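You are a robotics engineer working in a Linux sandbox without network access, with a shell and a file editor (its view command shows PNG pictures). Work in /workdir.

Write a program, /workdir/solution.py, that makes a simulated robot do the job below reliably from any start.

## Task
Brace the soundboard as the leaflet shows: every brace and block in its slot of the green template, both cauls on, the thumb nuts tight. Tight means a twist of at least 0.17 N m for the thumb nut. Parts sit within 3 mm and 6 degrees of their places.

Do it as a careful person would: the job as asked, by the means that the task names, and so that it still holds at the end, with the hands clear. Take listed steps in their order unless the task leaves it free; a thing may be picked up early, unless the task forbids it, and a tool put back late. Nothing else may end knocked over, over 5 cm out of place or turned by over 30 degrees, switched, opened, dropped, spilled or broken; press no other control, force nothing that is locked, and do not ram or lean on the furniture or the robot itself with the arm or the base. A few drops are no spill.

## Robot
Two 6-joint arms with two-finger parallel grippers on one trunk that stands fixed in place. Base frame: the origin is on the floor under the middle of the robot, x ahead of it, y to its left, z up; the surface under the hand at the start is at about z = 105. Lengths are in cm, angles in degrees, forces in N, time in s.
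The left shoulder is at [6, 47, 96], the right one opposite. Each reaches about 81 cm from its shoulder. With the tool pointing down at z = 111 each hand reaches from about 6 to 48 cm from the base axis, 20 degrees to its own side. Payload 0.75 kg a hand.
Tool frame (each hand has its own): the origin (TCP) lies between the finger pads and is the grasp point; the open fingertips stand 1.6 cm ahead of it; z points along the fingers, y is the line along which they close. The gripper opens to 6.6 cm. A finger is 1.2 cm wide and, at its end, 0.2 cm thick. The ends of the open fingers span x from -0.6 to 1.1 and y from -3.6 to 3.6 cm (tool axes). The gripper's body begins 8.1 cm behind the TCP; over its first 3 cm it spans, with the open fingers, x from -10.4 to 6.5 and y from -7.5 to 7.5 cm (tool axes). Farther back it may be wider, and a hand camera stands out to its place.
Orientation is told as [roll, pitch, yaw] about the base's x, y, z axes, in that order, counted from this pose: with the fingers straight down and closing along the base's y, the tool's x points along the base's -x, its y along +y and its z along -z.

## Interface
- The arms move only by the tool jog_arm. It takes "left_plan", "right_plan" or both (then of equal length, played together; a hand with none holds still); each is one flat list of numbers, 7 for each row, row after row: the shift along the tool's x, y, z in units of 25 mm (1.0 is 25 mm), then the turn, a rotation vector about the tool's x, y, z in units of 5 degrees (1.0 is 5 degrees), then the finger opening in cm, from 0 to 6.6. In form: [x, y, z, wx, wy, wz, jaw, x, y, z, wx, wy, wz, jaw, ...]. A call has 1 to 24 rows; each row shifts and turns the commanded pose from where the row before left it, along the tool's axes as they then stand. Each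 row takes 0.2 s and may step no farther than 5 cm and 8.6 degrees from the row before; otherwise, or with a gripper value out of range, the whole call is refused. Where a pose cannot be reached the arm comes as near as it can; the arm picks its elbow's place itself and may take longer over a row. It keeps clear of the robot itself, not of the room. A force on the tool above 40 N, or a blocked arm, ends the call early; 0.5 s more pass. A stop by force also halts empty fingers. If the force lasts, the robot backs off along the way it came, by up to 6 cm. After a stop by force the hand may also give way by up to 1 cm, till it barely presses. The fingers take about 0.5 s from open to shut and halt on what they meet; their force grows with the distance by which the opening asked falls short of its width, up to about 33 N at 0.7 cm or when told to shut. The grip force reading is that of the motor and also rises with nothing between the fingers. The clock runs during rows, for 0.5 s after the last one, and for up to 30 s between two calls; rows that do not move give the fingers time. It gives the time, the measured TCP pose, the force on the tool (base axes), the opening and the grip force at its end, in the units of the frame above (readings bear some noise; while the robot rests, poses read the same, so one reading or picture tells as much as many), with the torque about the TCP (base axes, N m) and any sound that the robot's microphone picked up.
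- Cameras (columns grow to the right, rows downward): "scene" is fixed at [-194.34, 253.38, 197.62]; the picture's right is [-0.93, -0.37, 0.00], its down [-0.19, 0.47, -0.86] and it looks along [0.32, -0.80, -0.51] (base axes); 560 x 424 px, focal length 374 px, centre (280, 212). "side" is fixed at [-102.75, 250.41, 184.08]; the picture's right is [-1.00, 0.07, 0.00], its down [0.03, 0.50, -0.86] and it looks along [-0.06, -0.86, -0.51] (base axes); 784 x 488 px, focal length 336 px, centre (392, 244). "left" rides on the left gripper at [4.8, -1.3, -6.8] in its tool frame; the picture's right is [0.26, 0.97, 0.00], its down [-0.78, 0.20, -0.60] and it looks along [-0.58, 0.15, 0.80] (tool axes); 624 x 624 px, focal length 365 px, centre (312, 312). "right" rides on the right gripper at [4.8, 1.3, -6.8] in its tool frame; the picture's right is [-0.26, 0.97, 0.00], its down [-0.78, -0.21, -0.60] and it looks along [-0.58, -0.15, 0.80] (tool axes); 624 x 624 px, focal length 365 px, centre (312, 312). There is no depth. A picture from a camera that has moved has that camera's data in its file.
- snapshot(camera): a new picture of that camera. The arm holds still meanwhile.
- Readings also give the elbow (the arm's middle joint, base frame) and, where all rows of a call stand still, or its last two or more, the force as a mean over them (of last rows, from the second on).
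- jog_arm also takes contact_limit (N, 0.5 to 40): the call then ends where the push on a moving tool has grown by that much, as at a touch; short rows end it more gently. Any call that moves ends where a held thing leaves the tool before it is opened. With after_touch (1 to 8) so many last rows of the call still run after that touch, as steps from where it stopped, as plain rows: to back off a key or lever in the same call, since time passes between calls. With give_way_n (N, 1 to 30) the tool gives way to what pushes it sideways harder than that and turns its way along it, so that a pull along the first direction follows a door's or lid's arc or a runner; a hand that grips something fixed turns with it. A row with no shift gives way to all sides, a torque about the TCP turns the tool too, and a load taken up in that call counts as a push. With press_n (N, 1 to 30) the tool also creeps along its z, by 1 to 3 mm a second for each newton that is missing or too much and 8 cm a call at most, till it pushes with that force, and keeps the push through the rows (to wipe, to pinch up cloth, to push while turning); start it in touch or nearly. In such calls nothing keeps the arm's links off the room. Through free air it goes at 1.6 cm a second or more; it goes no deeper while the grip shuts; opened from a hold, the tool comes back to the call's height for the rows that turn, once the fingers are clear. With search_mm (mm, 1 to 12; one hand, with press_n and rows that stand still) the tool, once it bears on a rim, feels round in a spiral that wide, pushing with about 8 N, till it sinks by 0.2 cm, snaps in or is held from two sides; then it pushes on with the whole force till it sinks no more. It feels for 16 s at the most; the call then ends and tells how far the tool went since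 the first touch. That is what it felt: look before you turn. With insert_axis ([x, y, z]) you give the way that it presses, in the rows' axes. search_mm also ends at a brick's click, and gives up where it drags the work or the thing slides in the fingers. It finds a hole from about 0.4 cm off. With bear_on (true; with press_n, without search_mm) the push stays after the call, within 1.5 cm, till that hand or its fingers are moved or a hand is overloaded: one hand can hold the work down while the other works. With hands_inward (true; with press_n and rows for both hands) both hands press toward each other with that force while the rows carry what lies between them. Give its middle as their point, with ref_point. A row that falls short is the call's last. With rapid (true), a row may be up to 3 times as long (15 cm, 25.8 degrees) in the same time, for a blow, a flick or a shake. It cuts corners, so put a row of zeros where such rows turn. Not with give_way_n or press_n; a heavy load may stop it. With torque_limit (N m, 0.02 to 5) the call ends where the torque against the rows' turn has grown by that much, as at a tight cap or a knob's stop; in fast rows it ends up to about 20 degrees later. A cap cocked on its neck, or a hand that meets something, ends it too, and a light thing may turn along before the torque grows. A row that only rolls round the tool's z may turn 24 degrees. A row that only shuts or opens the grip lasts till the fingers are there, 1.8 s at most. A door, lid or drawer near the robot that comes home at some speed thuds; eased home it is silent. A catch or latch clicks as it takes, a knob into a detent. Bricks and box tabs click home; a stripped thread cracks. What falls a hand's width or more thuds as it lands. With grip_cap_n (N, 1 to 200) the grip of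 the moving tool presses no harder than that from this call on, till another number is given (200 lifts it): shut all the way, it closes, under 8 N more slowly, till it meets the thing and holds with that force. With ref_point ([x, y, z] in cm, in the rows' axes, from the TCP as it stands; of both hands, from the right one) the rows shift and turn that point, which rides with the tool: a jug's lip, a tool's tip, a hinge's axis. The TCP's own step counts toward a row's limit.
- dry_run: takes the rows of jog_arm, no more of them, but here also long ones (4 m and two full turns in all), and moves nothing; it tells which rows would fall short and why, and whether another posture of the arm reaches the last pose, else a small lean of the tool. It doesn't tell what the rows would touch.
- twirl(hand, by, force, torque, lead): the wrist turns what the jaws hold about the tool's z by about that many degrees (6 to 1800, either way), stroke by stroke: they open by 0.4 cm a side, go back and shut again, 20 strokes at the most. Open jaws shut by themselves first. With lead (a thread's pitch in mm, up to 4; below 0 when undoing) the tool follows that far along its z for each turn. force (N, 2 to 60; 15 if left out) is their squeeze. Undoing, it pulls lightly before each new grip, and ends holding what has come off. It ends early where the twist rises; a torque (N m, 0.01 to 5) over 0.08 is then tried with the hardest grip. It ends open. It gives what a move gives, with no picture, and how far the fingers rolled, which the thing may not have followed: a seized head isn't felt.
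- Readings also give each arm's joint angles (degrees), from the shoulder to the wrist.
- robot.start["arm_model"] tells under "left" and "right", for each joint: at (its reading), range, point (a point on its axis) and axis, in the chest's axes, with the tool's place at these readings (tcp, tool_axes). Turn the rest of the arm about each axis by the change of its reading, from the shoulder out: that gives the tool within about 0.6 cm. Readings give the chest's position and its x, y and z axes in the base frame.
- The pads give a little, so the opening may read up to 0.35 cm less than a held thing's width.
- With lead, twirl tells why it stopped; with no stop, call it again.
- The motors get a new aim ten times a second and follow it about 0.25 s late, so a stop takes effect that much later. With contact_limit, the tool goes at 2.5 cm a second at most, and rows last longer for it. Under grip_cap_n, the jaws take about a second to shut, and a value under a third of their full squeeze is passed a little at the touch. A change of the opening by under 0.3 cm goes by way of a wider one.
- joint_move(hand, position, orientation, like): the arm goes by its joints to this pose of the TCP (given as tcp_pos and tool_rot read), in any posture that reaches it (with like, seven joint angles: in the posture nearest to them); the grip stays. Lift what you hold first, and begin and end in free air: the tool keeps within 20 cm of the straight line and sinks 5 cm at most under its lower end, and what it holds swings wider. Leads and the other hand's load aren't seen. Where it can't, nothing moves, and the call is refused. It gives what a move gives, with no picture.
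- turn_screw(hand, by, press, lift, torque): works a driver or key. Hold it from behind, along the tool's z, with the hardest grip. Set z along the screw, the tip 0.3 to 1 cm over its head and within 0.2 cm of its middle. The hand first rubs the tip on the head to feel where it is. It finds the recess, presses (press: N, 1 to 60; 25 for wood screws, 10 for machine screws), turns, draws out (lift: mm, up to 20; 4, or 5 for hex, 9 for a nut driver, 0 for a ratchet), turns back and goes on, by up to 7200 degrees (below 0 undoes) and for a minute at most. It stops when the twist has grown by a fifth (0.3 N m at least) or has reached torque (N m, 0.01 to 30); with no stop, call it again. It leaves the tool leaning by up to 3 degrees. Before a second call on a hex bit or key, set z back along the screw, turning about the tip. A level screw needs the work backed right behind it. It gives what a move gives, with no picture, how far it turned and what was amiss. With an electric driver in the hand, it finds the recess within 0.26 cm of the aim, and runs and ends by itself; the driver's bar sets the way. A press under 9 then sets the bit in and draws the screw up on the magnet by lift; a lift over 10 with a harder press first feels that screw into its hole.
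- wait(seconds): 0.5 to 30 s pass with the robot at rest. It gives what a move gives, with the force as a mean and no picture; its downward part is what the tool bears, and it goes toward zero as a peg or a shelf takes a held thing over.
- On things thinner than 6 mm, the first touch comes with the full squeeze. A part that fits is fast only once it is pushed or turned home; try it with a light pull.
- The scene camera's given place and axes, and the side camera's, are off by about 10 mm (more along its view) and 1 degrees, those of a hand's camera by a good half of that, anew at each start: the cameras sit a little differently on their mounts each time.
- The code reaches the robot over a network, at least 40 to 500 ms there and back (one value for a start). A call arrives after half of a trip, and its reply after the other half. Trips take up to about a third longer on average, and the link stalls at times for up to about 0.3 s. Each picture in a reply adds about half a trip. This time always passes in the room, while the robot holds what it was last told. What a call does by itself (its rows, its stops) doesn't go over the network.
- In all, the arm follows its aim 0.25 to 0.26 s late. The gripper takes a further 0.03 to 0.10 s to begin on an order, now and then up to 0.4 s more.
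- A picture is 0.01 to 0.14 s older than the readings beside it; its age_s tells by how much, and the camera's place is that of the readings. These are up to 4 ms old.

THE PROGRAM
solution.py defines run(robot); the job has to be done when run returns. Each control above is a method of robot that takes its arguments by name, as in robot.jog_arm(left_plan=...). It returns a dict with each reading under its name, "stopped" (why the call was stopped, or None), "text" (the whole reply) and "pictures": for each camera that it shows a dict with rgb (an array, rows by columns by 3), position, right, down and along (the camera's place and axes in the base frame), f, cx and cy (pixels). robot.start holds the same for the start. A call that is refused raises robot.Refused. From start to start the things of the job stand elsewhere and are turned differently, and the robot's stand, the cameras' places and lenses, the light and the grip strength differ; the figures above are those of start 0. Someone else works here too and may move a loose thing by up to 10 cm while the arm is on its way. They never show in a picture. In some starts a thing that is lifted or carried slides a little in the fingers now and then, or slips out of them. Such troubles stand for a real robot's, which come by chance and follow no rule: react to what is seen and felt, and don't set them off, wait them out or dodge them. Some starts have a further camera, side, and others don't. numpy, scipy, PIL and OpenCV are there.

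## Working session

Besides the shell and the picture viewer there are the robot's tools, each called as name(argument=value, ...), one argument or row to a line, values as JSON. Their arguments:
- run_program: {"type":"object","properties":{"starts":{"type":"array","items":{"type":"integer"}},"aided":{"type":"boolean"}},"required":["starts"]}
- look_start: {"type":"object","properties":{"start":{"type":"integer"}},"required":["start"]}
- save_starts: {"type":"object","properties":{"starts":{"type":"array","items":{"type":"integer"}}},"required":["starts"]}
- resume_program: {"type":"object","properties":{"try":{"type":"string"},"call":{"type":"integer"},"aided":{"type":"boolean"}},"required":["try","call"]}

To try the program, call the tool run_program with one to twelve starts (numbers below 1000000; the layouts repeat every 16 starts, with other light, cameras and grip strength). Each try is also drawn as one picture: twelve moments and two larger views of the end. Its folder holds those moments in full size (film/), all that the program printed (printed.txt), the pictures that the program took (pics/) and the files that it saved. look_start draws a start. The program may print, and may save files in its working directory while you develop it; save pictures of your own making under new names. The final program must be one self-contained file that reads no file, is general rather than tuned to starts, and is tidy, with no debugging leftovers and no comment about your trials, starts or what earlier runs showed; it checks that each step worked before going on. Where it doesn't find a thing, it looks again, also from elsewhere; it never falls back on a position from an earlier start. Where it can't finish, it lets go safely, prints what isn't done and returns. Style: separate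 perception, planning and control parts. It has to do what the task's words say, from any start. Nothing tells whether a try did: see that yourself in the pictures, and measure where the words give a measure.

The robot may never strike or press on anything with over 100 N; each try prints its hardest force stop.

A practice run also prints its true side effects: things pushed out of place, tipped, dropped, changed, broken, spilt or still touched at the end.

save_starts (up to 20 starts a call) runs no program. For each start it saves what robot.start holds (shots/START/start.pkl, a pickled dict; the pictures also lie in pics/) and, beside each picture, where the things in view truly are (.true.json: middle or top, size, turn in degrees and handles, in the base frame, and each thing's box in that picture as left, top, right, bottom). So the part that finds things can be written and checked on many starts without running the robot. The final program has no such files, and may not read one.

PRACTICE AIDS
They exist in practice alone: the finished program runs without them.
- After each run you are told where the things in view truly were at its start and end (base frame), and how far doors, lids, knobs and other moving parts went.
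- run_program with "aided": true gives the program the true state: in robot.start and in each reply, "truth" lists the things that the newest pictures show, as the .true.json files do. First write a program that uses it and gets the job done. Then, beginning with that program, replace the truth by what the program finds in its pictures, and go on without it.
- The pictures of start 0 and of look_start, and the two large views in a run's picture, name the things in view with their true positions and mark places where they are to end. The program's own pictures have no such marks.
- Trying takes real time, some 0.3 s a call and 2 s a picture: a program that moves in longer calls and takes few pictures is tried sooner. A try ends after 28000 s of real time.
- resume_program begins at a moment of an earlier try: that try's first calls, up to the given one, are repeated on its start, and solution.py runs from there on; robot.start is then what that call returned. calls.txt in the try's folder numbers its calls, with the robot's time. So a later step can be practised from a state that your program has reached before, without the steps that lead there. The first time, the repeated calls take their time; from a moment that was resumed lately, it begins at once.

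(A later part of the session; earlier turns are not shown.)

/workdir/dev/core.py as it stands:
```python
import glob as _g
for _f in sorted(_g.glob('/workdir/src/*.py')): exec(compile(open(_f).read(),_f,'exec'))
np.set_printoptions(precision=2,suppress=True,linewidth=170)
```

```bash
cd /workdir; wc -l tmp/mock1/notes.txt; grep -n -E "slide|berth|SETBACK|DUMP|carry|anew|refind|STOP" tmp/mock1/notes.txt | cut -c1-150 | tail -95 | head -75
```

```text
1038 tmp/mock1/notes.txt
29:DUMP survey call 41 clock 60.3
33: carry lower cross brace 45.68 27.09 80.80 l(u0 l5) t 64.4
45: slide -5.60 0.00 0.00 left -13.80 -2.00 82.00 (u0 l20) yaw -0.0 t 81.7
73:DUMP drawn call 87 clock 130.4
74: berth 0 None
78: carry lower cross brace 61.68 43.00 80.80 l(u-2 l20) t 134.7
97:DUMP p0 call 107 clock 165.8
98: berth 1 None
104: carry upper cross brace 73.66 35.65 80.80 l(u0 l35)>r(u6 l40) t 172.0
120: carry upper cross brace 49.86 -1.65 83.50 r(u6 l40) t 199.1
147:DUMP p1 call 156 clock 255.2
148: berth 2 None
151: carry long tone bar 79.37 56.40 80.65 l(u-3 l35) t 263.2
170:DUMP p2 call 177 clock 294.1
171: berth 3 None
176: carry short tone bar 74.98 43.66 80.65 l(u-2 l30) t 299.3
196:DUMP p3 call 200 clock 333.2
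197: berth 4 None
200: carry shoulder bar 56.58 45.09 80.80 l(u2 l5)>r(u-3 l30) t 336.3
215: carry shoulder bar 48.27 5.55 83.50 r(u-3 l30) t 361.4
234:DUMP p4 call 235 clock 394.9
235: berth 5 None
238: carry finger brace 64.07 59.31 80.65 l(u0 l40) t 402.8
258:DUMP p5 call 257 clock 438.9
259: berth 6 None
262: carry finger brace 51.88 49.40 80.65 l(u0 l5)>r(u0 l45) t 442.8
277: carry finger brace 46.81 11.54 83.35 r(u0 l45) t 469.1
297:DUMP p6 call 293 clock 502.6
298: berth 7 None
301: carry short brace 61.49 51.52 80.65 l(u0 l40) t 510.9
320:DUMP p7 call 314 clock 542.0
321: berth 8 None
324: carry short brace 57.58 59.49 80.65 l(u0 l5) t 546.1
343:DUMP p8 call 334 clock 578.6
344: berth 9 [58.95 35.35  0.  ]
348: carry caul 64.01 -24.65 80.70 r(u-2 l30) t 584.9
372: slide 1.94 4.50 0.00 right 0.00 -14.20 83.92 (u-6 l45) yaw 0.0 t 624.3
387: slide 2.80 9.64 0.00 left 0.00 -14.20 83.92 (u-3 l40) yaw 0.0 t 655.0
429: slide 1.00 8.51 0.00 left 0.00 -14.20 83.92 (u-2 l45) yaw 0.0 t 727.3
467: slide 0.88 7.23 0.00 left 0.00 -14.20 83.92 (u-1 l35) yaw 0.0 t 791.5
502: slide 0.90 6.16 0.00 left 0.00 -14.20 83.92 (u-1 l35) yaw 0.0 t 850.9
534: slide 0.88 10.85 0.00 left 0.00 -14.20 83.92 (u-2 l30) yaw 0.0 t 905.3
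578: slide 0.86 9.61 0.00 left 0.00 -14.20 83.92 (u-2 l25) yaw 0.0 t 979.1
619: slide 0.81 7.64 0.00 left 0.00 -14.20 83.92 (u-2 l25) yaw 0.0 t 1048.1
655: slide 0.79 6.55 0.00 left -0.00 -14.20 83.92 (u-2 l25) yaw 0.0 t 1108.7
688: slide 0.75 5.38 0.00 left 0.00 -14.20 83.92 (u-2 l25) yaw 0.0 t 1164.7
718: slide 0.69 4.23 0.00 left 0.00 -14.20 83.92 (u-2 l25) yaw 0.0 t 1215.7
745: slide -1.27 3.45 0.00 left -0.00 -14.20 83.92 (u2 l25) yaw 0.0 t 1261.9
763: slide 0.96 0.91 0.00 left -0.00 -14.20 83.92 (u-3 l15) yaw 0.0 t 1291.9
781: carry caul 59.55 20.03 84.62 l(u-2 l15) t 1319.8
792: berth 9 [59.67 40.36  0.  ]
796: carry caul 64.67 60.86 80.70 l(u0 l15) t 1340.5
815: slide 1.21 6.00 0.00 left 0.00 -2.00 83.92 (u0 l15) yaw 0.0 t 1373.2
834: slide -2.73 -2.00 0.00 left 0.00 -2.00 83.92 (u-2 l15) yaw 0.0 t 1405.0
859: slide -2.73 -2.00 0.00 left 0.00 -2.00 83.92 (u-2 l15) yaw 0.0 t 1447.6
864: slide -2.73 -2.00 0.00 left 0.00 -2.00 83.92 (u-2 l15) yaw 0.0 t 1460.8
869: slide -2.73 -1.99 0.00 left 0.00 -2.00 83.92 (u-2 l15) yaw 0.0 t 1474.0
874: slide -2.73 -2.00 0.00 left 0.00 -2.00 83.92 (u-2 l15) yaw 0.0 t 1487.0
879: slide -2.72 -2.00 0.00 left 0.00 -2.00 83.92 (u-2 l15) yaw 0.0 t 1500.2
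898: carry caul 62.40 40.36 84.62 l(u-2 l30) t 1522.8
903:SETBACK Setback('the fingers missed the caul') 1528.8 
904:DUMP s1 call 975 clock 1528.8
921: carry caul 62.40 40.36 84.62 l(u-2 l30) t 1544.2
926:SETBACK Setback('the fingers missed the caul') 1550.2 
927:DUMP s2 call 993 clock 1550.2
930:SETBACK Setback("the short brace can't be brought to its place") 1556.2 
931:DUMP s3 call 998 clock 1556.2
934:SETBACK Setback("the short brace can't be brought to its place") 1557.7 
935:DUMP s4 call 1000 clock 1557.7
938:SETBACK Setback("the short brace can't be brought to its place") 1559.2 
939:DUMP s5 call 1002 clock 1559.2
942:SETBACK Setback("the short brace can't be brought to its place") 1560.7 
943:DUMP s6 call 1004 clock 1560.7
946:SETBACK Setback("the short brace can't be brought to its place") 1562.2 
947:DUMP s7 call 1006 clock 1562.2
```

```bash
cd /workdir; sed -n '/def slide_board/,$p' src/h_hands.py; grep -n "def " src/h_hands.py src/g_rig.py src/e_planning.py | cut -c1-120
```

```text
    def slide_board(self, way):
        """Slides the board over the bench, by so much or a part of it."""
        plan = plan_slide(self.scene, way)
        if plan is None:
            raise Setback("no handle of the board is in reach")
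        side, handle, grasp, shift = plan
        paint(self.scene.bare, carry(self.scene.board, BOARD_SOLID.corners), 1)
        arm = self.use(side)
        say(' slide', f6(shift), side, f6(handle[:3, 3]), gdesc(grasp), 'yaw %.1f' % yaw_of(self.scene.board), 't', clock(self))
        self.travel(side, shifted(self.scene.board @ handle @ grasp.tool, 5 * UP), grasp.opening)
        self.look(side)
        tool = self.scene.board @ handle @ grasp.tool
        arm.follow(straight(arm.tool, tool, 1.0))
        arm.settle(tool, 0.2, 2)
        arm.set_jaw(0.0)
        moved = self.drag(arm, shift, grasp.width) if abs(arm.gap - grasp.width) < 0.4 else np.zeros(3)
        arm.let_up()
        arm.set_jaw(grasp.opening)
        self.scene.loosen_board(0.6, 3.0, shifted(self.scene.board, moved))
        arm.follow(straight(arm.tool, shifted(arm.tool, 5 * UP), 1.0))
        self.sight_board_anew(side)

    def centre_on(self, side, nut):
        """Measures where a nut is, from between the open fingers, in case the board has crept."""
        if not self.scene.track_nut(self.look(side), nut):
            raise Setback("the thumb nut isn't on its stud")

    def grip_nut(self, arm, tools):
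        """Opens the hand, swings it back along a stroke and shuts it on the nut."""
        at = np.linalg.norm(difference(arm.tool, tools)[:, 3:], axis=1).argmin()
        if not arm.follow([*tools[at:2:-4], tools[1], tools[0], tools[0]], NUT_OPENING, jaw_first=True, rapid=True):
            raise Setback(arm.stopped)
        arm.anchor()
        if np.linalg.norm(difference(arm.tool, tools[0])[:3]) > 0.3:
            arm.follow([tools[0]])
            arm.settle(tools[0], 0.3, 2)
        say('   grip', f6(carry(arm.tool, (PAD_X, 0, 1.1)) - carry(tools[0], (PAD_X, 0, 1.1))))
        arm.set_jaw(0.0)
        if abs(arm.gap - NUT_GAP) > 0.25:
            raise Setback("the fingers missed the thumb nut")

    def spin_nut(self, arm, nut, sweep):
        """Turns the gripped nut by up to so much. Tells whether it ran freely."""
        quick = tilt_of(arm.tool) > 168 and nut.turned + sweep < NUT_TURN - 150
        angles = np.linspace(0, sweep, int(sweep / (20 if quick else 8)) + 2)[1:]
        arm.follow(turned_about(arm.tool, nut.centre, angles), torque_limit=0.15 if quick else 0.1, rapid=bool(quick))
        return not arm.stopped and arm.torque[2] < SNUG

    def prove_tight(self, arm, nut, sweep):
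        """Turns the gripped nut on in small steps. Tells whether the twist rose to that of a tight nut, and held."""
        twists = []
        for tool in turned_about(arm.tool, nut.centre, np.arange(4, min(sweep, 48) + 1, 4)):
            if not arm.follow([tool], in_touch=bool(twists)):
                raise Setback(arm.stopped)
            twists.append(arm.torque[2])
            if twists[-1] > TIGHT or (len(twists) > 2 and twists[-3] > SNUG and np.mean(twists[-3:]) > SNUG):
                say('   proof', f6(twists), 'ok')
                return True
        say('   proof', f6(twists))
        return False

    def screw_down(self, nut):
        """Turns a nut that sits on its stud, stroke by stroke, till it is tight. Tells whether it is."""
        side, stroke = best_stroke(self.scene, nut.slot)
        if len(stroke) < 5:
            raise Setback("no room to turn the thumb nut")
        arm, seat = self.use(side), (self.scene.board @ PLACES[nut.slot][1])[:3, 3]
        stroke, middle, sweep = shifted(stroke, -seat), len(stroke) // 2, 5 * len(stroke) - 5
        nut.pose = self.scene.board @ nut_place(nut.slot, nut.turned)
        say(' screw', nut.slot, side, sweep, 'lean %.0f' % (180 - tilt_of(stroke[0])), 't', clock(self))
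        self.travel(side, shifted(stroke[middle], nut.pose[:3, 3] + 2.5 * UP), NUT_OPENING)
        self.centre_on(side, nut)
        arm.follow([shifted(stroke[middle], nut.pose[:3, 3] + h * UP) for h in (1.6, 0.8, 0)])
        free, nut.tight = nut.turned < NUT_TURN, False
        for count in range(1, int(1.6 * NUT_TURN / sweep) + 6):
            self.grip_nut(arm, shifted(stroke, nut.pose[:3, 3]))
            gripped, before = arm.tool, nut_place(nut.slot, nut.turned)
            if free:
                free = self.spin_nut(arm, nut, sweep)
            else:
                nut.tight = self.prove_tight(arm, nut, sweep)
                free = arm.torque[2] < 0.7 * SNUG
            nut.turned += (20 - yaw_of(arm.tool @ inverse(gripped))) % 360 - 20
            nut.pose = nut.pose @ inverse(before) @ nut_place(nut.slot, nut.turned)
            say('  stroke %.0f' % nut.turned, free, arm.torque[2], arm.gap, live(self, nut), board_truth(self))
            if nut.tight or not free or count % 5 == 0:
                arm.relax()
                arm.set_jaw(NUT_OPENING)
                arm.anchor()
                if nut.tight:
                    break
                self.scene.loosen_board(0.1, 0.3)
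                self.centre_on(side, nut)
        arm.follow(straight(arm.tool, shifted(arm.tool, 3 * UP), 1.0), NUT_OPENING, jaw_first=True)
        nut.pose = self.scene.board @ nut_place(nut.slot, NUT_TURN if nut.tight else nut.turned)
        self.scene.loosen_board(0.3, 1.0)
        self.sight_board_anew(side)
        return nut.tight
src/h_hands.py:22:    def shut_on(self, side, part, grasp):
src/h_hands.py:48:    def steady(self, side, part, helped):
src/h_hands.py:61:    def grip(self, side, part, grasp, refuge):
src/h_hands.py:71:    def lift(self, side):
src/h_hands.py:76:    def check_hold(self, side):
src/h_hands.py:94:    def bring(self, side, goal, height):
src/h_hands.py:98:    def work(self, side, goal, way):
src/h_hands.py:106:    def offset(self, side, goal):
src/h_hands.py:110:    def release(self, side):
src/h_hands.py:125:    def put_down(self, side, goal):
src/h_hands.py:134:    def set_aside(self, side):
src/h_hands.py:146:    def hover(self, side, goal, height):
src/h_hands.py:156:    def touch_down(self, side, spot):
src/h_hands.py:164:    def press_home(self, side, goal, height, home):
src/h_hands.py:175:    def mesh(self, side, goal):
src/h_hands.py:189:    def seat(self, side, place):
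src/h_hands.py:219:    def drag(self, arm, shift, width):
src/h_hands.py:243:    def slide_board(self, way):
src/h_hands.py:265:    def centre_on(self, side, nut):
src/h_hands.py:270:    def grip_nut(self, arm, tools):
src/h_hands.py:284:    def spin_nut(self, arm, nut, sweep):
src/h_hands.py:291:    def prove_tight(self, arm, nut, sweep):
src/h_hands.py:304:    def screw_down(self, nut):
src/g_rig.py:17:def rest_pose(side):
src/g_rig.py:24:    def __init__(self, robot):
src/g_rig.py:31:    def other_arm(self, side):
src/g_rig.py:34:    def travel(self, side, goal, jaw=None, make_room=True):
src/g_rig.py:55:    def at_rest(self, side):
src/g_rig.py:58:    def rest(self, side):
src/g_rig.py:62:    def look(self, side):
src/g_rig.py:71:    def glide(self, side, goal):
src/g_rig.py:81:    def find_board(self):
src/g_rig.py:111:    def use(self, side):
src/g_rig.py:116:    def survey(self, turn=0.0):
src/g_rig.py:128:    def nearer_side(self, point):
src/g_rig.py:131:    def look_at(self, side, points, near, distance, slant=15.0, sides=()):
src/g_rig.py:145:    def look_around(self, point, radius, distance, slant=15.0):
src/g_rig.py:150:    def complete_survey(self):
src/g_rig.py:170:    def search_board(self, kind, point):
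src/g_rig.py:189:    def search(self, point):
src/g_rig.py:191:        def on_bench():
src/g_rig.py:196:        def on_board(near):
src/g_rig.py:215:    def inspect(self, side, part, near, sides=()):
src/g_rig.py:234:    def sight_board_anew(self, side):
src/e_planning.py:20:def finger_skin(gap):
src/e_planning.py:24:def in_range(joints):
src/e_planning.py:28:def spare_reach(calibration, side, tools):
src/e_planning.py:34:def hand_is_clear(relief, tool, gaps, margin=0.1):
src/e_planning.py:54:def pinch(point, yaw, lean, roll=0.0):
src/e_planning.py:60:def nut_pinch(yaw, lean):
src/e_planning.py:64:def grasps_of(kind):
src/e_planning.py:100:def ways_to_lie(number):
src/e_planning.py:106:def posture_costs(calibration, side, tools):
src/e_planning.py:113:def places_on_bench(scene, relief, kind):
src/e_planning.py:124:def places_on_template(scene, relief, kind):
src/e_planning.py:146:def plan_carries(scene, part, goals, shunned=(), busy=None):
src/e_planning.py:159:def search_carries(scene, relief, part, goals, rests, shunned, busy):
src/e_planning.py:195:def cheapest_path(take, put, first_rest):
src/e_planning.py:218:def plan_steadying(scene, side, part, others):
src/e_planning.py:230:def touch_way(top):
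src/e_planning.py:236:def sway_way(ledge, top, along, across, twist, sink):
src/e_planning.py:249:def circling_way(height, down, sideways, twist):
src/e_planning.py:257:def plan_stroke(calibration, relief, side, seat):
src/e_planning.py:274:def safe_pull(scene):
src/e_planning.py:279:def next_aim(scene, goal):
src/e_planning.py:290:def track_of(shift):
src/e_planning.py:295:def plan_slide(scene, way):
src/e_planning.py:324:def best_stroke(scene, number):
src/e_planning.py:330:def can_fill(scene, number):
src/e_planning.py:336:def ease_at(scene, number):
src/e_planning.py:348:def plan_berth(scene, number):
src/e_planning.py:368:def arm_solids(calibration, side, joints):
src/e_planning.py:377:def within_reach(calibration, side, tools):
src/e_planning.py:387:def straight(a, b, shift=3.0, angle=6.0):
src/e_planning.py:394:def plan_route(calibration, side, start, goal, points, relief, others):
src/e_planning.py:426:def plan_detour(calibration, side, start, goal, *surroundings):
src/e_planning.py:437:def plan_looks(scene, side, points, near, distance, relief, others, slant=0.0, sides=()):
```

```bash
cd /workdir; sed -n 219,242p src/h_hands.py; sed -n 274,366p src/e_planning.py; sed -n '387,400p;781,845p' tmp/mock1/notes.txt | cut -c1-130
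```

```text
    def drag(self, arm, shift, width):
        """Moves the gripped board by so much, leading the hand by what it has failed to follow. Gives how far it got.

        The arm is stiff along its reach but weak across it. Where it is too weak, it rocks the board in and out.
        """
        start, way, moved, lead, rock = arm.tool, track_of(shift), np.zeros(3), np.zeros(2), 0.0
        outward = unit((start[:3, 3] - shoulder(arm.side)) * (1, 1, 0))
        across = np.cross(UP, outward)
        for beat in range(12 + int(2.5 * np.linalg.norm(shift))):
            lack = shift - moved
            say('   drag', f6(lack[:2]), f6(lead), rock, arm.gap, arm.force, board_truth(self) or full(self, 'caul'))
            if lack @ way < 0.6:
                break
            stride = lack - way * (max(0.0, lack @ way - 1.5) + 0.3)
            push = (5 * lead[0] + rock * (-1) ** beat) * outward + 3 * UP
            tools = shifted(start, moved + lead[1] * across + np.linspace(0, stride, 4)[1:])
            if not arm.follow(tools, in_touch=True, pushes=[push] * len(tools)) or abs(arm.gap - width) > 0.4:
                break
            before, moved = moved, (arm.tool[:3, 3] - start[:3, 3]) * (1, 1, 0)
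            lead = np.clip(lead + np.array([outward, across]) @ (before + stride - moved), (-3.5, -LONGEST_LEAD), (3.5, LONGEST_LEAD))
            if abs(lead[1]) == LONGEST_LEAD and (moved - before) @ way < 0.4:
                rock = min(rock + 2.5, 10)
        return moved

def safe_pull(scene):
    """How far the board can be drawn towards the robot with its feet well on the bench."""
    return np.clip(-scene.bench_limits()[0][0] - FOOT_X - 1.7, 0, 5.6)


def next_aim(scene, goal):
    """Where to slide the board on its way to a point.

    It strays on a long way sideways, so that runs midway between the bench's edge and the leaflet.
    """
    here, there = (carry(inverse(scene.home), point) for point in (scene.board[:3, 3], goal))
    if abs(there[1] - here[1]) > LONG_WAY:
        there[0] = 1.5 - safe_pull(scene)
    return carry(scene.home, there)


def track_of(shift):
    """The direction in which to drag the board: straight along a short way, but a long one sideways keeps to its line."""
    return unit(shift * (0, 1, 0) if abs(shift[1]) > LONG_WAY else shift)


def plan_slide(scene, way):
    """The arm, the handle (board's frame), the grasp and the shift for the first stage of a way that the board is to slide.

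    The handle is a caul or, where none is on, a stud's collar. An arm is strongest along its reach.
    A board that has turned is pushed off its middle, which turns it back.
    """
    handles = [(inverse(scene.board) @ p.pose, p, GRASPS[CAUL]) for p in scene.cauls()]
    handles = handles or [(flat_pose(x, y, BOARD_Z, 0), None, COLLAR_GRASPS) for x, y in STUDS]
    askew = np.radians(yaw_of(inverse(scene.home) @ scene.board))
    track = track_of(way)
    aside, full = way - (way @ track) * track, (way @ track) / np.ceil(way @ track / 11)
    stage, *shorter = [aside + length * track for length in [full] + [n for n in (8, 6, 4.5, 3) if n < full - 1]]
    reliefs, options = {part: scene.relief(part) for _, part, _ in handles}, []
    for (handle, part, grasps), side, shift in itertools.product(handles, SIDES, [stage] + shorter):
        relief, tools = reliefs[part], scene.board @ handle @ np.array([g.tool for g in grasps])
        righting = -askew * (FOOT_X ** 2 + FOOT_Y ** 2) / max(np.linalg.norm(shift), 8)
        lever = np.cross(tools[:, :3, 3] - scene.board[:3, 3], unit(shift))[:, 2]
        outward = unit((tools[:, :3, 3] - shoulder(side)) * (1, 1, 0))
        costs = sum(posture_costs(scene.calibration, side, shifted(tools, share * shift + 1.5 * outward)) for share in (0, 1.05))
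        costs += 5 * np.cross(outward, unit(shift))[:, 2] ** 2
        costs += np.abs(lever - righting) / 2 + [g.cost for g in grasps] + 10 * np.linalg.norm(stage - shift) / np.linalg.norm(stage)
        if part is None:
            costs[np.abs(tools[:, :3, 1] @ unit(shift)) < 0.8] = np.inf
        clear = (n for n in np.argsort(costs)[:40]
                 if np.isfinite(costs[n]) and hand_is_clear(relief, tools[n], (grasps[n].width + 0.8, grasps[n].opening)))
        options += [(costs[n], side, handle, grasps[n], shift) for n in itertools.islice(clear, 1)]
    return min(options, key=lambda option: option[0])[1:] if options else None


def best_stroke(scene, number):
    """The arm that turns the nut in a place by the widest stroke, and that stroke."""
    seat, relief = carry(scene.board, PLACES[number][1][:3, 3]), scene.relief(scene.occupant(number))
    return max(((side, plan_stroke(scene.calibration, relief, side, seat)) for side in SIDES), key=lambda option: len(option[1]))


def can_fill(scene, number):
    """Whether a part can be brought to a place, as far as is known."""
    parts, goals = scene.loose(PLACES[number][0]), scene.board @ ways_to_lie(number)
    return bool(scene.occupant(number)) or not parts or any(plan_carries(scene, p, goals)[0] for p in parts)


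def ease_at(scene, number):
    """How well an arm can work at a place; from 1 up, well enough."""
    kind = PLACES[number][0]
    if kind is NUT:
        ease = len(best_stroke(scene, number)[1]) / GOOD_STROKE
    else:
        holds = np.array([g.held for g in GRASPS[kind] if not g.slant and tilt_of(g.held) > 129])
        tools = scene.board @ ways_to_lie(number)[:, None] @ holds
        ease = max(spare_reach(scene.calibration, side, tools).max() for side in SIDES) / (WORKING_SPARE + 0.3)
    return ease if ease > 0.4 and can_fill(scene, number) else 0


def plan_berth(scene, number):
    """The point to which the board has to be slid sideways for an arm to fill a place; None if it can stay."""
    best = ease_at(scene, number), None
    if best[0] >= 1:
        return None
    low, high = scene.bench_limits()
    berths = []
    for distance in np.r_[-60:0:3, 3:61:3]:
        board = shifted(scene.board, distance * scene.home[:3, 1])
        sideways = carry(inverse(scene.home) @ board, BOARD_SOLID.corners)[:, 1]
        if sideways.min() > low[1] + 3 and sideways.max() < high[1] - 1:
            berths.append((abs(distance) + sum(8 + p.kind.size[0] for p in scene.obstacles(board[:3, 3])), board))
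    for effort, board in sorted(berths, key=lambda berth: berth[0]):
        ease = ease_at(scene.imagined(board), number)
        best = max(best, (ease / (1 + effort / 100), board[:3, 3]), key=lambda option: option[0])
        if ease > 1.2:
            break
    return best[1]

 slide 2.80 9.64 0.00 left 0.00 -14.20 83.92 (u-3 l40) yaw 0.0 t 655.0
  board -0.02 0.00 -0.01 0.01 0.00 0.04 
  pic 379
   drag 2.80 9.64 0.00 0.00 0.0 2.08 [0 0 0] ([58.1, 16.1, 0.0], 0, 80)
   drag 2.58 9.78 0.97 2.74 0.0 2.08 [0 0 0] ([58.3, 15.9, 0.0], 0, 80)
   drag 2.03 10.06 1.44 5.20 0.0 2.08 [0 0 0] ([58.9, 15.6, 0.0], 0, 80)
   drag 1.27 10.43 1.29 5.80 2.5 2.08 [0 0 0] ([59.6, 15.3, 0.0], 0, 80)
   drag 1.23 10.45 1.35 5.80 5.0 2.08 [0 0 0] ([59.7, 15.3, 0.0], 0, 80)
   drag 0.40 10.85 0.55 5.80 7.5 2.08 [0 0 0] ([60.5, 14.9, 0.0], 0, 80)
   drag 0.40 10.85 0.03 5.80 10.0 2.08 [0 0 0] ([60.5, 14.9, 0.0], 0, 80)
   drag 0.08 11.03 -0.85 5.80 10 2.08 [0 0 0] ([60.8, 14.7, 0.0], 0, 80)
   drag 0.51 10.20 -0.73 5.80 10 2.08 [0 0 0] ([60.4, 15.5, 0.0], 0, 80)
   drag 0.51 10.20 -1.17 5.80 10 2.08 [0 0 0] ([60.4, 15.5, 0.0], 0, 80)
   drag 0.80 9.63 -1.02 5.80 10 2.08 [0 0 0] ([60.1, 16.1, 0.0], 0, 80)
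 carry caul 59.55 20.03 84.62 l(u-2 l15) t 1319.8
  board 0.02 -0.00 -0.01 0.00 -0.05 -0.02 
  pic 830
  pick miss -0.00 0.00 -0.00
  gap 2.08 after -0.00 0.00 -0.00
  board None None
  pic 836
  hold [-0.49 0.07 0.20 0.38 -0.13 -0.03 | 0.90] [-0.03 0.05 0.24 -0.35 -0.43 -0.09 | 0.90]
   work7 -0.33 -0.03 0.21 0.01 1.37 -0.21 [0 0 0] T 80.0/2
   relaxed 0.00 0.00 0.00
   opened 0.00 0.00 0.00
 berth 9 [59.67 40.36  0.  ]
  board -0.00 0.00 0.02 0.02 -0.01 0.02 
  pic 842
  track ('-0.01 -0.10 -0.00', '0.03 0.01 0.07', '0.49')
 carry caul 64.67 60.86 80.70 l(u0 l15) t 1340.5
  board None None
  pic 844
  track ('-0.00 0.11 -0.03', '0.06 0.00 0.05', '0.49')
  pick miss -0.00 -0.00 -0.00
  gap 2.08 after -0.00 -0.00 -0.00
  board 0.01 0.01 -0.02 0.02 0.00 -0.03 
  pic 850
  hold [-0.40 -0.04 0.14 0.39 -0.17 -0.06 | 0.89] [-0.78 -0.03 0.14 0.77 -0.33 -0.09 | 0.96]
   hover -0.00 0.00 -0.00
   sway (0.25, 0.25, 0) 0.6
   work35 -0.18 -0.04 1.80 0.01 0.32 0.25 [0 0 0] T 85.6/1
   work16 -0.18 -0.04 0.15 0.69 2.92 0.01 [0 0 0] T 83.9/3
   relaxed 0.01 0.00 -0.00
   opened 0.01 0.00 -0.00
  board -0.01 -0.01 0.00 -0.03 -0.01 -0.00 
  pic 859
  inplace 1 -0.08 -0.23 0.21 1.42 0.11 0.08 rise 0.24 doubt 0.08 a 0.93
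  confirm 0.24 TRUE foot 83.9 tilt 0
 slide 1.21 6.00 0.00 left 0.00 -2.00 83.92 (u0 l15) yaw 0.0 t 1373.2
  board 0.01 0.00 -0.01 0.02 0.01 -0.03 
  pic 861
   drag 1.21 6.00 0.00 0.00 0.0 2.08 [0 0 0] ([59.7, 34.4, 0.0], 0, 80)
   drag 1.21 6.00 0.85 1.48 0.0 2.08 [0 0 0] ([59.7, 34.4, 0.0], 0, 80)
   drag 1.21 6.00 1.70 2.95 0.0 2.08 [0 0 0] ([59.7, 34.4, 0.0], 0, 80)
   drag 0.42 5.97 1.80 4.19 0.0 2.08 [0 0 0] ([60.5, 34.4, 0.0], 0, 80)
   drag 0.28 5.94 1.76 5.39 0.0 2.08 [0 0 0] ([60.6, 34.4, 0.0], 0, 80)
   drag 0.22 5.92 1.66 5.80 2.5 2.08 [0 0 0] ([60.7, 34.4, 0.0], 0, 80)
   drag 0.22 5.92 1.55 5.80 5.0 2.08 [0 0 0] ([60.7, 34.4, 0.0], 0, 80)
   drag -0.93 5.62 0.42 5.80 7.5 2.08 [0 0 0] ([61.8, 34.7, 0.0], 0, 80)
   drag -0.34 5.03 -0.07 5.80 7.5 2.08 [0 0 0] ([61.2, 35.3, 0.0], 0, 80)
   drag -0.34 5.03 -0.72 5.80 10.0 2.08 [0 0 0] ([61.2, 35.3, 0.0], 0, 80)
   drag 1.25 3.58 0.55 5.80 10.0 2.08 [0 0 0] ([59.6, 36.8, 0.0], 0, 80)
   drag -0.92 2.37 -0.33 5.55 10.0 2.08 [0 0 0] ([61.8, 38.0, 0.0], 0, 80)
   drag 0.31 1.35 -0.08 5.80 10.0 2.08 [0 0 0] ([60.6, 39.0, 0.0], 0, 80)
   drag -1.53 -1.99 -0.95 3.19 10.0 2.08 [0 0 0] ([62.4, 42.4, 0.0], 0, 80)
  board -0.02 -0.02 0.00 -0.04 0.01 -0.00 rough
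  pic 882
 slide -2.73 -2.00 0.00 left 0.00 -2.00 83.92 (u-2 l15) yaw 0.0 t 1405.0
  board -0.01 0.01 -0.03 0.03 0.09 0.03 
  pic 884
   drag -2.73 -2.00 0.00 0.00 0.0 2.08 [0 0 0] ([62.4, 42.4, 0.0], 0, 80)
   drag -2.70 -2.00 -0.85 -0.82 0.0 2.08 [0 0 0] ([62.4, 42.4, 0.0], 0, 80)
   drag -2.77 -2.00 -1.78 -1.66 0.0 2.08 [0 0 0] ([62.4, 42.4, 0.0], 0, 80)
   drag -2.85 -2.00 -2.75 -2.47 0.0 2.08 [0 0 0] ([62.4, 42.4, 0.0], 0, 80)
   drag -2.94 -2.00 -3.50 -3.25 0.0 2.08 [0 0 0] ([62.4, 42.4, 0.0], 0, 80)
   drag -3.00 -2.00 -3.50 -3.99 0.0 2.08 [0 0 0] ([62.4, 42.4, 0.0], 0, 80)
   drag -3.01 -2.00 -3.50 -4.69 0.0 2.08 [0 0 0] ([62.4, 42.4, 0.0], 0, 80)
   drag -3.01 -1.98 -3.50 -5.37 0.0 2.08 [0 0 0] ([62.4, 42.4, 0.0], 0, 80)
   drag -3.01 -1.97 -3.50 -5.80 2.5 2.08 [0 0 0] ([62.4, 42.4, 0.0], 0, 80)
```

```bash
cd /workdir; cat src/f_control.py | sed -n 1,170p
```

```text
# ======================================================================================
# Control: moving an arm whose joints sag and stick
# ======================================================================================

STIFFNESS = np.radians([43.0, 265, 227, 10.4, 37, 10.4])     # of the joints, in N m for a degree
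MOST_SWING = 6.5      # how far the first joint's command may lead it before the arm counts as blocked


class Setback(Exception):
    """A step didn't work; the caller looks again and retries."""


class Lost(Setback):
    """A part isn't where it was thought to be."""

    def __init__(self, part):
        super().__init__(f"the {part.kind.name} isn't where it was")
        self.part = part


def read_pose(position, angles):
    roll, pitch, yaw = angles
    return pose(position, rot(2, yaw) @ rot(1, pitch) @ rot(0, roll) @ TOOL_DOWN)


def pose_angles(t):
    return Rotation.from_matrix(t[:3, :3] @ TOOL_DOWN).as_euler("xyz", degrees=True).tolist()


def refined_joints(side, joints, tool):
    """The coarse joint readings, corrected to give the finely read pose."""
    weight = np.array([1 / 0.01] * 3 + [1 / 0.06] * 3)
    slope = jacobian(side, joints) * weight[:, None]
    miss = difference(forward(side, joints), tool) * weight
    return joints + np.linalg.solve(slope.T @ slope + np.eye(6) / 0.3 ** 2, slope.T @ miss)


class Arm:
    """One arm, moved through true tool poses.

    A joint rests behind its command by an amount that depends on the way it last turned; each command is led by that.
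    """

    def __init__(self, robot, side, calibration):
        self.robot, self.side, self.calibration = robot, side, calibration
        self.read(robot.start)
        self.command = forward(side, self.joints)
        self.command_known = False
        self.aim = self.joints
        self.rising = np.zeros(6, bool)
        self.trim = np.zeros(6)
        self.jaw = 6.6
        self.stopped = None

    def read(self, reply):
        def value(name):
            return np.array(reply[f"{self.side}_{name}"])

        self.joints = refined_joints(self.side, np.delete(value("joint angles"), 2), read_pose(value("tcp_pos"), value("tool_rot")))
        self.gap, self.force, self.torque = float(value("finger_gap")), value("force"), value("wrist_torque")
        self.stopped = reply.get("stopped")

    @property
    def tool(self):
        return self.calibration.tool(self.side, self.joints)

    def lag(self, joints):
        """By how much each joint comes to rest above its command."""
        _, wrist, tool = arm_chain(self.side, joints)
        outward = (wrist - shoulder(self.side)) * (1, 1, 0)
        reach, overhang = np.linalg.norm(outward), unit(outward) @ tool[:3, 2]
        rising = np.array([-0.17, 0.3, 0.02 + 0.5 * overhang, -0.13, -0.22, -0.17])
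        falling = np.array([0.1, 0.3 + 0.034 * reach, 0.82 + 0.75 * overhang, 0.17, 0.12, 0.13])
        return np.where(self.rising, rising, falling) + self.trim

    def strain(self, joints, force):
        """How far the joints' commands must lie beyond their places for the fingertips to push with this force."""
        force = force @ self.calibration.tool(self.side, joints)[:3, :3]
        work = np.r_[force, np.radians(np.cross((PAD_X, 0, TIP_Z), force))] @ jacobian(self.side, joints)
        return np.degrees(work / 100) / STIFFNESS

    def follow(self, tools, jaw=None, jaw_first=False, in_touch=False, pushes=None, **options):
        """Moves through the poses, one to a row, pushing with a force for each. Tells whether it got to the end."""
        self.jaw = self.jaw if jaw is None else jaw
        self.aim = self.aim if in_touch else self.joints
        commands = [self.command] if jaw_first else []
        for n, joints in enumerate(self.calibration.joints_for(self.side, np.array(tools))[0]):
            if pushes is not None:
                joints = joints + self.strain(joints, pushes[n])
            if in_touch:
                joints[0] = np.clip(joints[0], self.joints[0] - MOST_SWING, self.joints[0] + MOST_SWING)
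            change = joints - self.aim
            self.rising = np.where(np.abs(change) > 0.01, change > 0, self.rising)
            self.aim = joints
            commands.append(forward(self.side, np.clip(joints - self.lag(joints), JOINT_LOW + 1, JOINT_HIGH - (1, 0.3, 1, 1, 2, 1))))
        return self.send(commands, **options)

    def send(self, commands, **options):
        """Plays the commanded poses, in as many calls as it takes."""
        commands = list(commands)
        while commands:
            rows = []
            while commands and len(rows) < 24:
                steps = straight(self.command, commands[0], 4.9, 25.0 if options.get("rapid") else 8.5)
                step = difference(self.command, steps[0])
                rows.append([*(step[:3] / 2.5), *(step[3:] / 5), self.jaw])
                self.command = steps[0]
                commands = commands[len(steps) == 1:]
            try:
                reply = self.robot.jog_arm(**{f"{self.side}_plan": np.ravel(rows).tolist()}, **options)
                self.read(reply)
            except self.robot.Refused as refusal:
                self.stopped = f"a move was refused: {refusal}"
            if self.stopped or "out of reach" in reply["text"]:
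                self.aim, self.command, self.command_known = self.joints, forward(self.side, self.joints), False
            if self.stopped:
                return False
        return True

    def set_jaw(self, jaw, **options):
        self.jaw = jaw
        return self.send([self.command], **options)

    def anchor(self):
        """Makes the commanded pose known again. The hand has to be in free air."""
        astray = np.abs(self.joints - self.lag(self.joints) - backward(self.side, self.command)[0]) > (1, 2.2, 1.8, 1, 1, 1)
        if astray.any() or not self.command_known:
            command = forward(self.side, self.joints - self.lag(self.joints))
            try:
                self.read(self.robot.joint_move(hand=self.side, position=command[:3, 3].tolist(),
                                                orientation=pose_angles(command), like=np.insert(self.joints, 2, 0).tolist()))
                self.command, self.command_known = command, True
            except self.robot.Refused:
                self.command_known = False

    def relax(self, down=0.0):
        """Takes all push but so much downward out of the command, so that the hand stays put when it lets go."""
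        leads = []
        for rising in (True, False):
            self.rising = np.full(6, rising)
            leads.append(self.lag(self.joints))
        self.aim = self.joints
        return self.send([forward(self.side, self.joints - np.mean(leads, axis=0) + self.strain(self.joints, -down * UP))])

    def let_up(self):
        """Relaxes after a hard push, in which the robot may have let go of the command by itself."""
        self.command_known = False
        self.anchor()
        self.relax()

    def learn_lag(self, share):
        self.trim += share * np.clip(self.joints - self.aim, -0.5, 0.5)

    def settle(self, tool, within=0.15, tries=3):
        """Corrects the pose, in free air, till the TCP is that near."""
        for _ in range(tries):
            miss = difference(self.tool, tool)
            if np.linalg.norm(miss[:3]) < within and np.linalg.norm(miss[3:]) < 4 * within:
                break
            self.learn_lag(0.5)
            self.follow([tool])

    def snapshot(self):
        picture = self.robot.snapshot(camera=self.side)["pictures"][self.side]
        axes = Rotation.from_matrix(np.array([picture["right"], picture["down"], picture["along"]]).T).as_matrix()
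        tool = pose(np.array(picture["position"]), axes) @ inverse(camera_mount(self.side))
        self.joints = refined_joints(self.side, self.joints, tool)
        return View(self.side, picture, self.joints, self.gap)
```

```bash
cd /workdir; sed -n '846,903p' tmp/mock1/notes.txt | cut -c1-130; grep -n -i -E "mu|drag|board" dev/mock.py | cut -c1-200 | head -40
```

```text
   drag -2.96 -1.95 -3.50 -5.80 5.0 2.08 [0 0 0] ([62.4, 42.4, 0.0], 0, 80)
   drag -3.06 -1.96 -3.50 -5.80 7.5 2.08 [0 0 0] ([62.4, 42.4, 0.0], 0, 80)
   drag -2.87 -1.95 -3.50 -5.80 10.0 2.08 [0 0 0] ([62.4, 42.4, 0.0], 0, 80)
   drag -3.11 -1.96 -3.50 -5.80 10 2.08 [0 0 0] ([62.4, 42.4, 0.0], 0, 80)
   drag -2.83 -1.94 -3.50 -5.80 10 2.08 [0 0 0] ([62.4, 42.4, 0.0], 0, 80)
   drag -3.16 -1.97 -3.50 -5.80 10 2.08 [0 0 0] ([62.4, 42.4, 0.0], 0, 80)
   drag -2.83 -1.94 -3.50 -5.80 10 2.08 [0 0 0] ([62.4, 42.4, 0.0], 0, 80)
   drag -3.16 -1.97 -3.50 -5.80 10 2.08 [0 0 0] ([62.4, 42.4, 0.0], 0, 80)
   drag -2.83 -1.94 -3.50 -5.80 10 2.08 [0 0 0] ([62.4, 42.4, 0.0], 0, 80)
   drag -3.16 -1.97 -3.50 -5.80 10 2.08 [0 0 0] ([62.4, 42.4, 0.0], 0, 80)
   drag -2.83 -1.94 -3.50 -5.80 10 2.08 [0 0 0] ([62.4, 42.4, 0.0], 0, 80)
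  board -0.18 0.28 0.31 0.02 0.02 0.02 rough
  pic 912
 slide -2.73 -2.00 0.00 left 0.00 -2.00 83.92 (u-2 l15) yaw 0.0 t 1447.6
  board 0.02 0.00 -0.02 0.01 -0.03 -0.00 
  pic 914
  board -0.01 -0.02 0.01 -0.04 0.00 -0.00 rough
  pic 922
 slide -2.73 -2.00 0.00 left 0.00 -2.00 83.92 (u-2 l15) yaw 0.0 t 1460.8
  board -0.01 0.02 -0.02 0.05 0.06 0.05 
  pic 924
  board 0.02 -0.01 0.01 -0.02 -0.03 -0.01 rough
  pic 932
 slide -2.73 -1.99 0.00 left 0.00 -2.00 83.92 (u-2 l15) yaw 0.0 t 1474.0
  board 0.01 0.00 -0.01 0.02 -0.02 -0.00 
  pic 934
  board -0.00 -0.02 0.00 -0.03 -0.00 -0.01 rough
  pic 942
 slide -2.73 -2.00 0.00 left 0.00 -2.00 83.92 (u-2 l15) yaw 0.0 t 1487.0
  board 0.01 0.02 -0.01 0.06 -0.04 0.03 
  pic 944
  board -0.00 -0.01 0.01 -0.02 -0.00 -0.00 rough
  pic 952
 slide -2.72 -2.00 0.00 left 0.00 -2.00 83.92 (u-2 l15) yaw 0.0 t 1500.2
  board -0.01 0.02 -0.03 0.05 0.09 0.04 
  pic 954
  board 0.00 -0.01 0.01 -0.02 -0.01 -0.01 rough
  pic 962
  board -0.02 -0.03 0.01 -0.02 0.04 0.02 
  pic 964
  track ('0.12 0.18 2.01', '0.03 0.02 0.09', '0.30')
  board -0.02 0.01 0.01 0.03 0.03 0.03 
  pic 966
  strayfit None
  board 0.01 0.01 0.00 0.01 0.00 0.02 
  pic 968
  stray caul 0.00
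  strayfit None
  board -0.01 -0.02 -0.00 -0.04 0.00 0.02 
  pic 970
  stray caul 0.00
  strayfit None
 carry caul 62.40 40.36 84.62 l(u-2 l30) t 1522.8
  board -0.00 0.01 0.00 0.03 0.03 -0.03 
  pic 972
  pick miss -0.00 -0.00 -0.00
  gap 0.0 after -0.00 -0.00 -0.00
SETBACK Setback('the fingers missed the caul') 1528.8 
26:        T=LAY[lay]; b=[t for t in T if t['name']=='bracing board']; c=b[0]['centre'] if b else [50,2]
27:        s.board=flat_pose(c[0],c[1]+.5,0,0); s.home=s.board.copy(); s.parts=[]; s.t=0; s.troubles=list(troubles); s.rng=np.random.default_rng(lay); s.picks=0; s.mu=.8
36:        return [dict(name=p.kind.name,centre=carry(p.pose,(0,0,p.kind.size[2]/2)).round(1).tolist(),yaw=round(yaw_of(p.pose)),tilt=round(tilt_of(p.pose)),foot_top_z=[round(p.pose[2,3],1),0]) for p 
45:            d=carry(inverse(s.board@PLACES[1][1]),T[:3,3])
48:            G=s.board@G
50:        L=carry(inverse(s.board),T[:3,3])
63:        if h and h[0]=='board' and len(h)>1 and T[2,3]>old[2,3]+.5 and np.linalg.norm((T-old)[:2,3])<.3: s.held[k]=h=('part',h[1],inverse(old)@h[1].pose,h[1].pose[:2,3].copy())
67:            if p.slot is not None and P[2,3]<top: G=s.board@PLACES[p.slot][1]; T=shifted(T,(G[:3,3]-P[:3,3])*(1,1,0)); P=T@h[2]
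74:                s.troubles.remove('slip%d'%s.picks); s.drop(p,False); print('DROPPED',p.kind.name,carry(inverse(s.board),p.pose[:3,3]).round(1),round(yaw_of(p.pose))); s.held[k]=None; s.gap[k]=0.; 
75:        elif h and h[0]=='board':
80:                if np.hypot(*F[:2])<s.mu*(15-F[2]): break
82:            T=shifted(old,d); s.board=shifted(s.board,d)
87:            p.pose=shifted(s.board@PLACES[p.slot][1],UP*.53*max(0,1-p.angle/2180))
97:        else: G=s.board@PLACES[n][1]; p.pose=shifted(G if G[:3,0]@p.pose[:3,0]>0 else G@HALF_TURN,UP*(z-G[2,3]))
104:                elif p.slot is not None and (p.kind is CAUL or p.kind.notch and sum(q.slot is not None for q in s.parts)>2): s.held[k]=('board',p)
112:        if min(x.moved(s.board).clearance(line).min() for x in STUD_SOLIDS)<0: s.gap[k]=1.48; s.held[k]=('board',)
124:                        if (carry(inverse(s.home),pts)[:,0]>-20).all() and min(x.clearance(pts).min() for x in [BOARD_SOLID.moved(s.board)]+[q.kind.solid.moved(q.pose) for q in s.parts if q is not
132:            t=(z-e[2])/np.minimum(D[...,2],-1e-3); return (e[:2]-B[:2,3]+D[...,:2]*t[...,None])@B[:2,:2]
134:        def put(z,col,test): im[test(at(z,s.board))]=col
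140:        B=[(x.moved(s.board),(190,190,195),0) for x in STUD_SOLIDS]
142:            k=p.kind; lo=.35*(p.slot is not None and p.slot<13 and not any(h and h[0]=='part' and h[1] is p for h in s.held.values())); c=k.solid.corners.copy(); c[:,2]=np.maximum(c[:,2],lo)
165:    finally: print('mock',lay,'%.0fs real'%(time.time()-t),'clock %.0f'%m.t,'unplaced',[p.kind.name for p in m.parts if p.slot is None],'nuts',[round(p.angle) for p in m.parts if p.kind is NUT],'b
```

```bash
cd /workdir; sed -n 56,116p dev/mock.py | cut -c1-260
```

```text
        if spare<0: text='out of reach'; cmd=forward(k,q)
        s.cmd[k]=cmd; ch=q-s.aim[k]; s.aim[k]=q; s.rising[k]=np.where(abs(ch)>.005,ch>0,s.rising[k])
        a=types.SimpleNamespace(side=k,rising=np.ones(6,bool),trim=0); lo=Arm.lag(a,q); a.rising=~a.rising; hi=Arm.lag(a,q)
        old=s.tool[k]; T=forward(k,np.clip(backward(k,old)[0],q+lo,q+hi)); h=s.held[k]; stop=None; s.tz[k]=0
        if h and jaw>s.gap[k]+.1:
            if h[0]=='part': s.drop(h[1],True)
            s.held[k]=h=None
        if h and h[0]=='board' and len(h)>1 and T[2,3]>old[2,3]+.5 and np.linalg.norm((T-old)[:2,3])<.3: s.held[k]=h=('part',h[1],inverse(old)@h[1].pose,h[1].pose[:2,3].copy())
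        if h and h[0]=='part':
            p=h[1]; P=T@h[2]
            top=86.5 if p.kind in(NUT,CAUL) else 83.95 if p.kind is UPPER_CROSS else 82.7
            if p.slot is not None and P[2,3]<top: G=s.board@PLACES[p.slot][1]; T=shifted(T,(G[:3,3]-P[:3,3])*(1,1,0)); P=T@h[2]
            else: p.slot=None
            z,n=s.support(p,P)
            if P[2,3]<top and n is not None: p.slot=n; p.z0=z
            if P[2,3]<z: T=shifted(T,UP*(z-P[2,3])+(old[:3,3]-T[:3,3])*(.7,.7,0)*(n is None))
            p.pose=T@h[2]
            if 'slip%d'%s.picks in s.troubles and np.linalg.norm(p.pose[:2,3]-h[3])>6:
                s.troubles.remove('slip%d'%s.picks); s.drop(p,False); print('DROPPED',p.kind.name,carry(inverse(s.board),p.pose[:3,3]).round(1),round(yaw_of(p.pose))); s.held[k]=None; s.gap[k]=0.; stop='the held thing left the tool'
        elif h and h[0]=='board':
            q0=backward(k,old)[0]; J=old[:3,:3]@jacobian(k,q0)[:3]*57.3/100; C=J@np.diag(1/np.degrees(STIFFNESS))@J.T*100; e=T[:3,3]-old[:3,3]; d=np.zeros(3)
            if np.linalg.norm(e)>8.3: stop='blocked'
            for _ in range(3000):
                F=np.linalg.solve(C,e-d)
                if np.hypot(*F[:2])<s.mu*(15-F[2]): break
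                d+=.004*unit(F*(1,1,0))
            T=shifted(old,d); s.board=shifted(s.board,d)
            for p in s.parts:
                if p.pose[2,3]>81.5: p.pose=shifted(p.pose,d)
        elif h and h[0]=='nut':
            p=h[1]; p.angle-=turn_vector(T[:3,:3]@old[:3,:3].T)[2]; s.tz[k]=max(0,p.angle-2180)*.02
            p.pose=shifted(s.board@PLACES[p.slot][1],UP*.53*max(0,1-p.angle/2180))
            if s.tz[k]>o.get('torque_limit',9): stop='torque'
        s.tool[k]=T
        if not s.held[k]:
            if jaw<s.gap[k]-.1: s.grasp(k,jaw)
            else: s.gap[k]=jaw
        return stop,text
    def drop(s,p,gently):
        z,n=s.support(p,p.pose); p.slot=n if gently else None
        if p.slot is None: p.pose=laid_flat(p.pose,z)
        else: G=s.board@PLACES[n][1]; p.pose=shifted(G if G[:3,0]@p.pose[:3,0]>0 else G@HALF_TURN,UP*(z-G[2,3]))
    def grasp(s,k,jaw):
        T=s.tool[k]; line=carry(T,np.c_[np.full(41,PAD_X),np.linspace(-1,1,41)*s.gap[k]/2,np.full(41,1.3)]); s.gap[k]=jaw
        for p in s.parts:
            if p.kind.solid.moved(p.pose).clearance(line).min()<0:
                y=np.abs(T[:3,1]@p.pose[:3,0])>.8 and p.kind.family=='block'; s.gap[k]=p.kind.size[0 if y else 1]-.12
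                if p.slot is not None and p.kind is NUT: s.held[k]=('nut',p)
                elif p.slot is not None and (p.kind is CAUL or p.kind.notch and sum(q.slot is not None for q in s.parts)>2): s.held[k]=('board',p)
                else:
                    H=inverse(T)@p.pose; ax=0 if y else 1
                    if p.kind is not NUT:
                        v=H[:3,ax]*np.sign(H[1,ax]); c=carry(inverse(H),(PAD_X,0,1.3)); c[ax]=0
                        H=pose((PAD_X,0,1.3),turn(np.degrees(np.arcsin(np.linalg.norm(np.cross(v,(0,1,0)))))*unit(np.cross(v,(0,1,0))))@H[:3,:3])@pose(-c)
                    s.picks+=1; p.z0=p.pose[2,3]; s.held[k]=('part',p,H,p.pose[:2,3].copy())
                return
        if min(x.moved(s.board).clearance(line).min() for x in STUD_SOLIDS)<0: s.gap[k]=1.48; s.held[k]=('board',)
    def jog_arm(s,left_plan=None,right_plan=None,**o):
        k='left' if left_plan else 'right'; R=np.reshape(left_plan or right_plan,(-1,7)); m=3 if o.get('rapid') else 1; text=''
        if len(R)>24 or (np.linalg.norm(R[:,:3],axis=1)>2*m).any() or (np.linalg.norm(R[:,3:6],axis=1)*5>8.6*m).any() or (R[:,6]<0).any() or (R[:,6]>6.6).any() or not np.isfinite(R).all(): raise Refused('bad rows')
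        for r in R:
```

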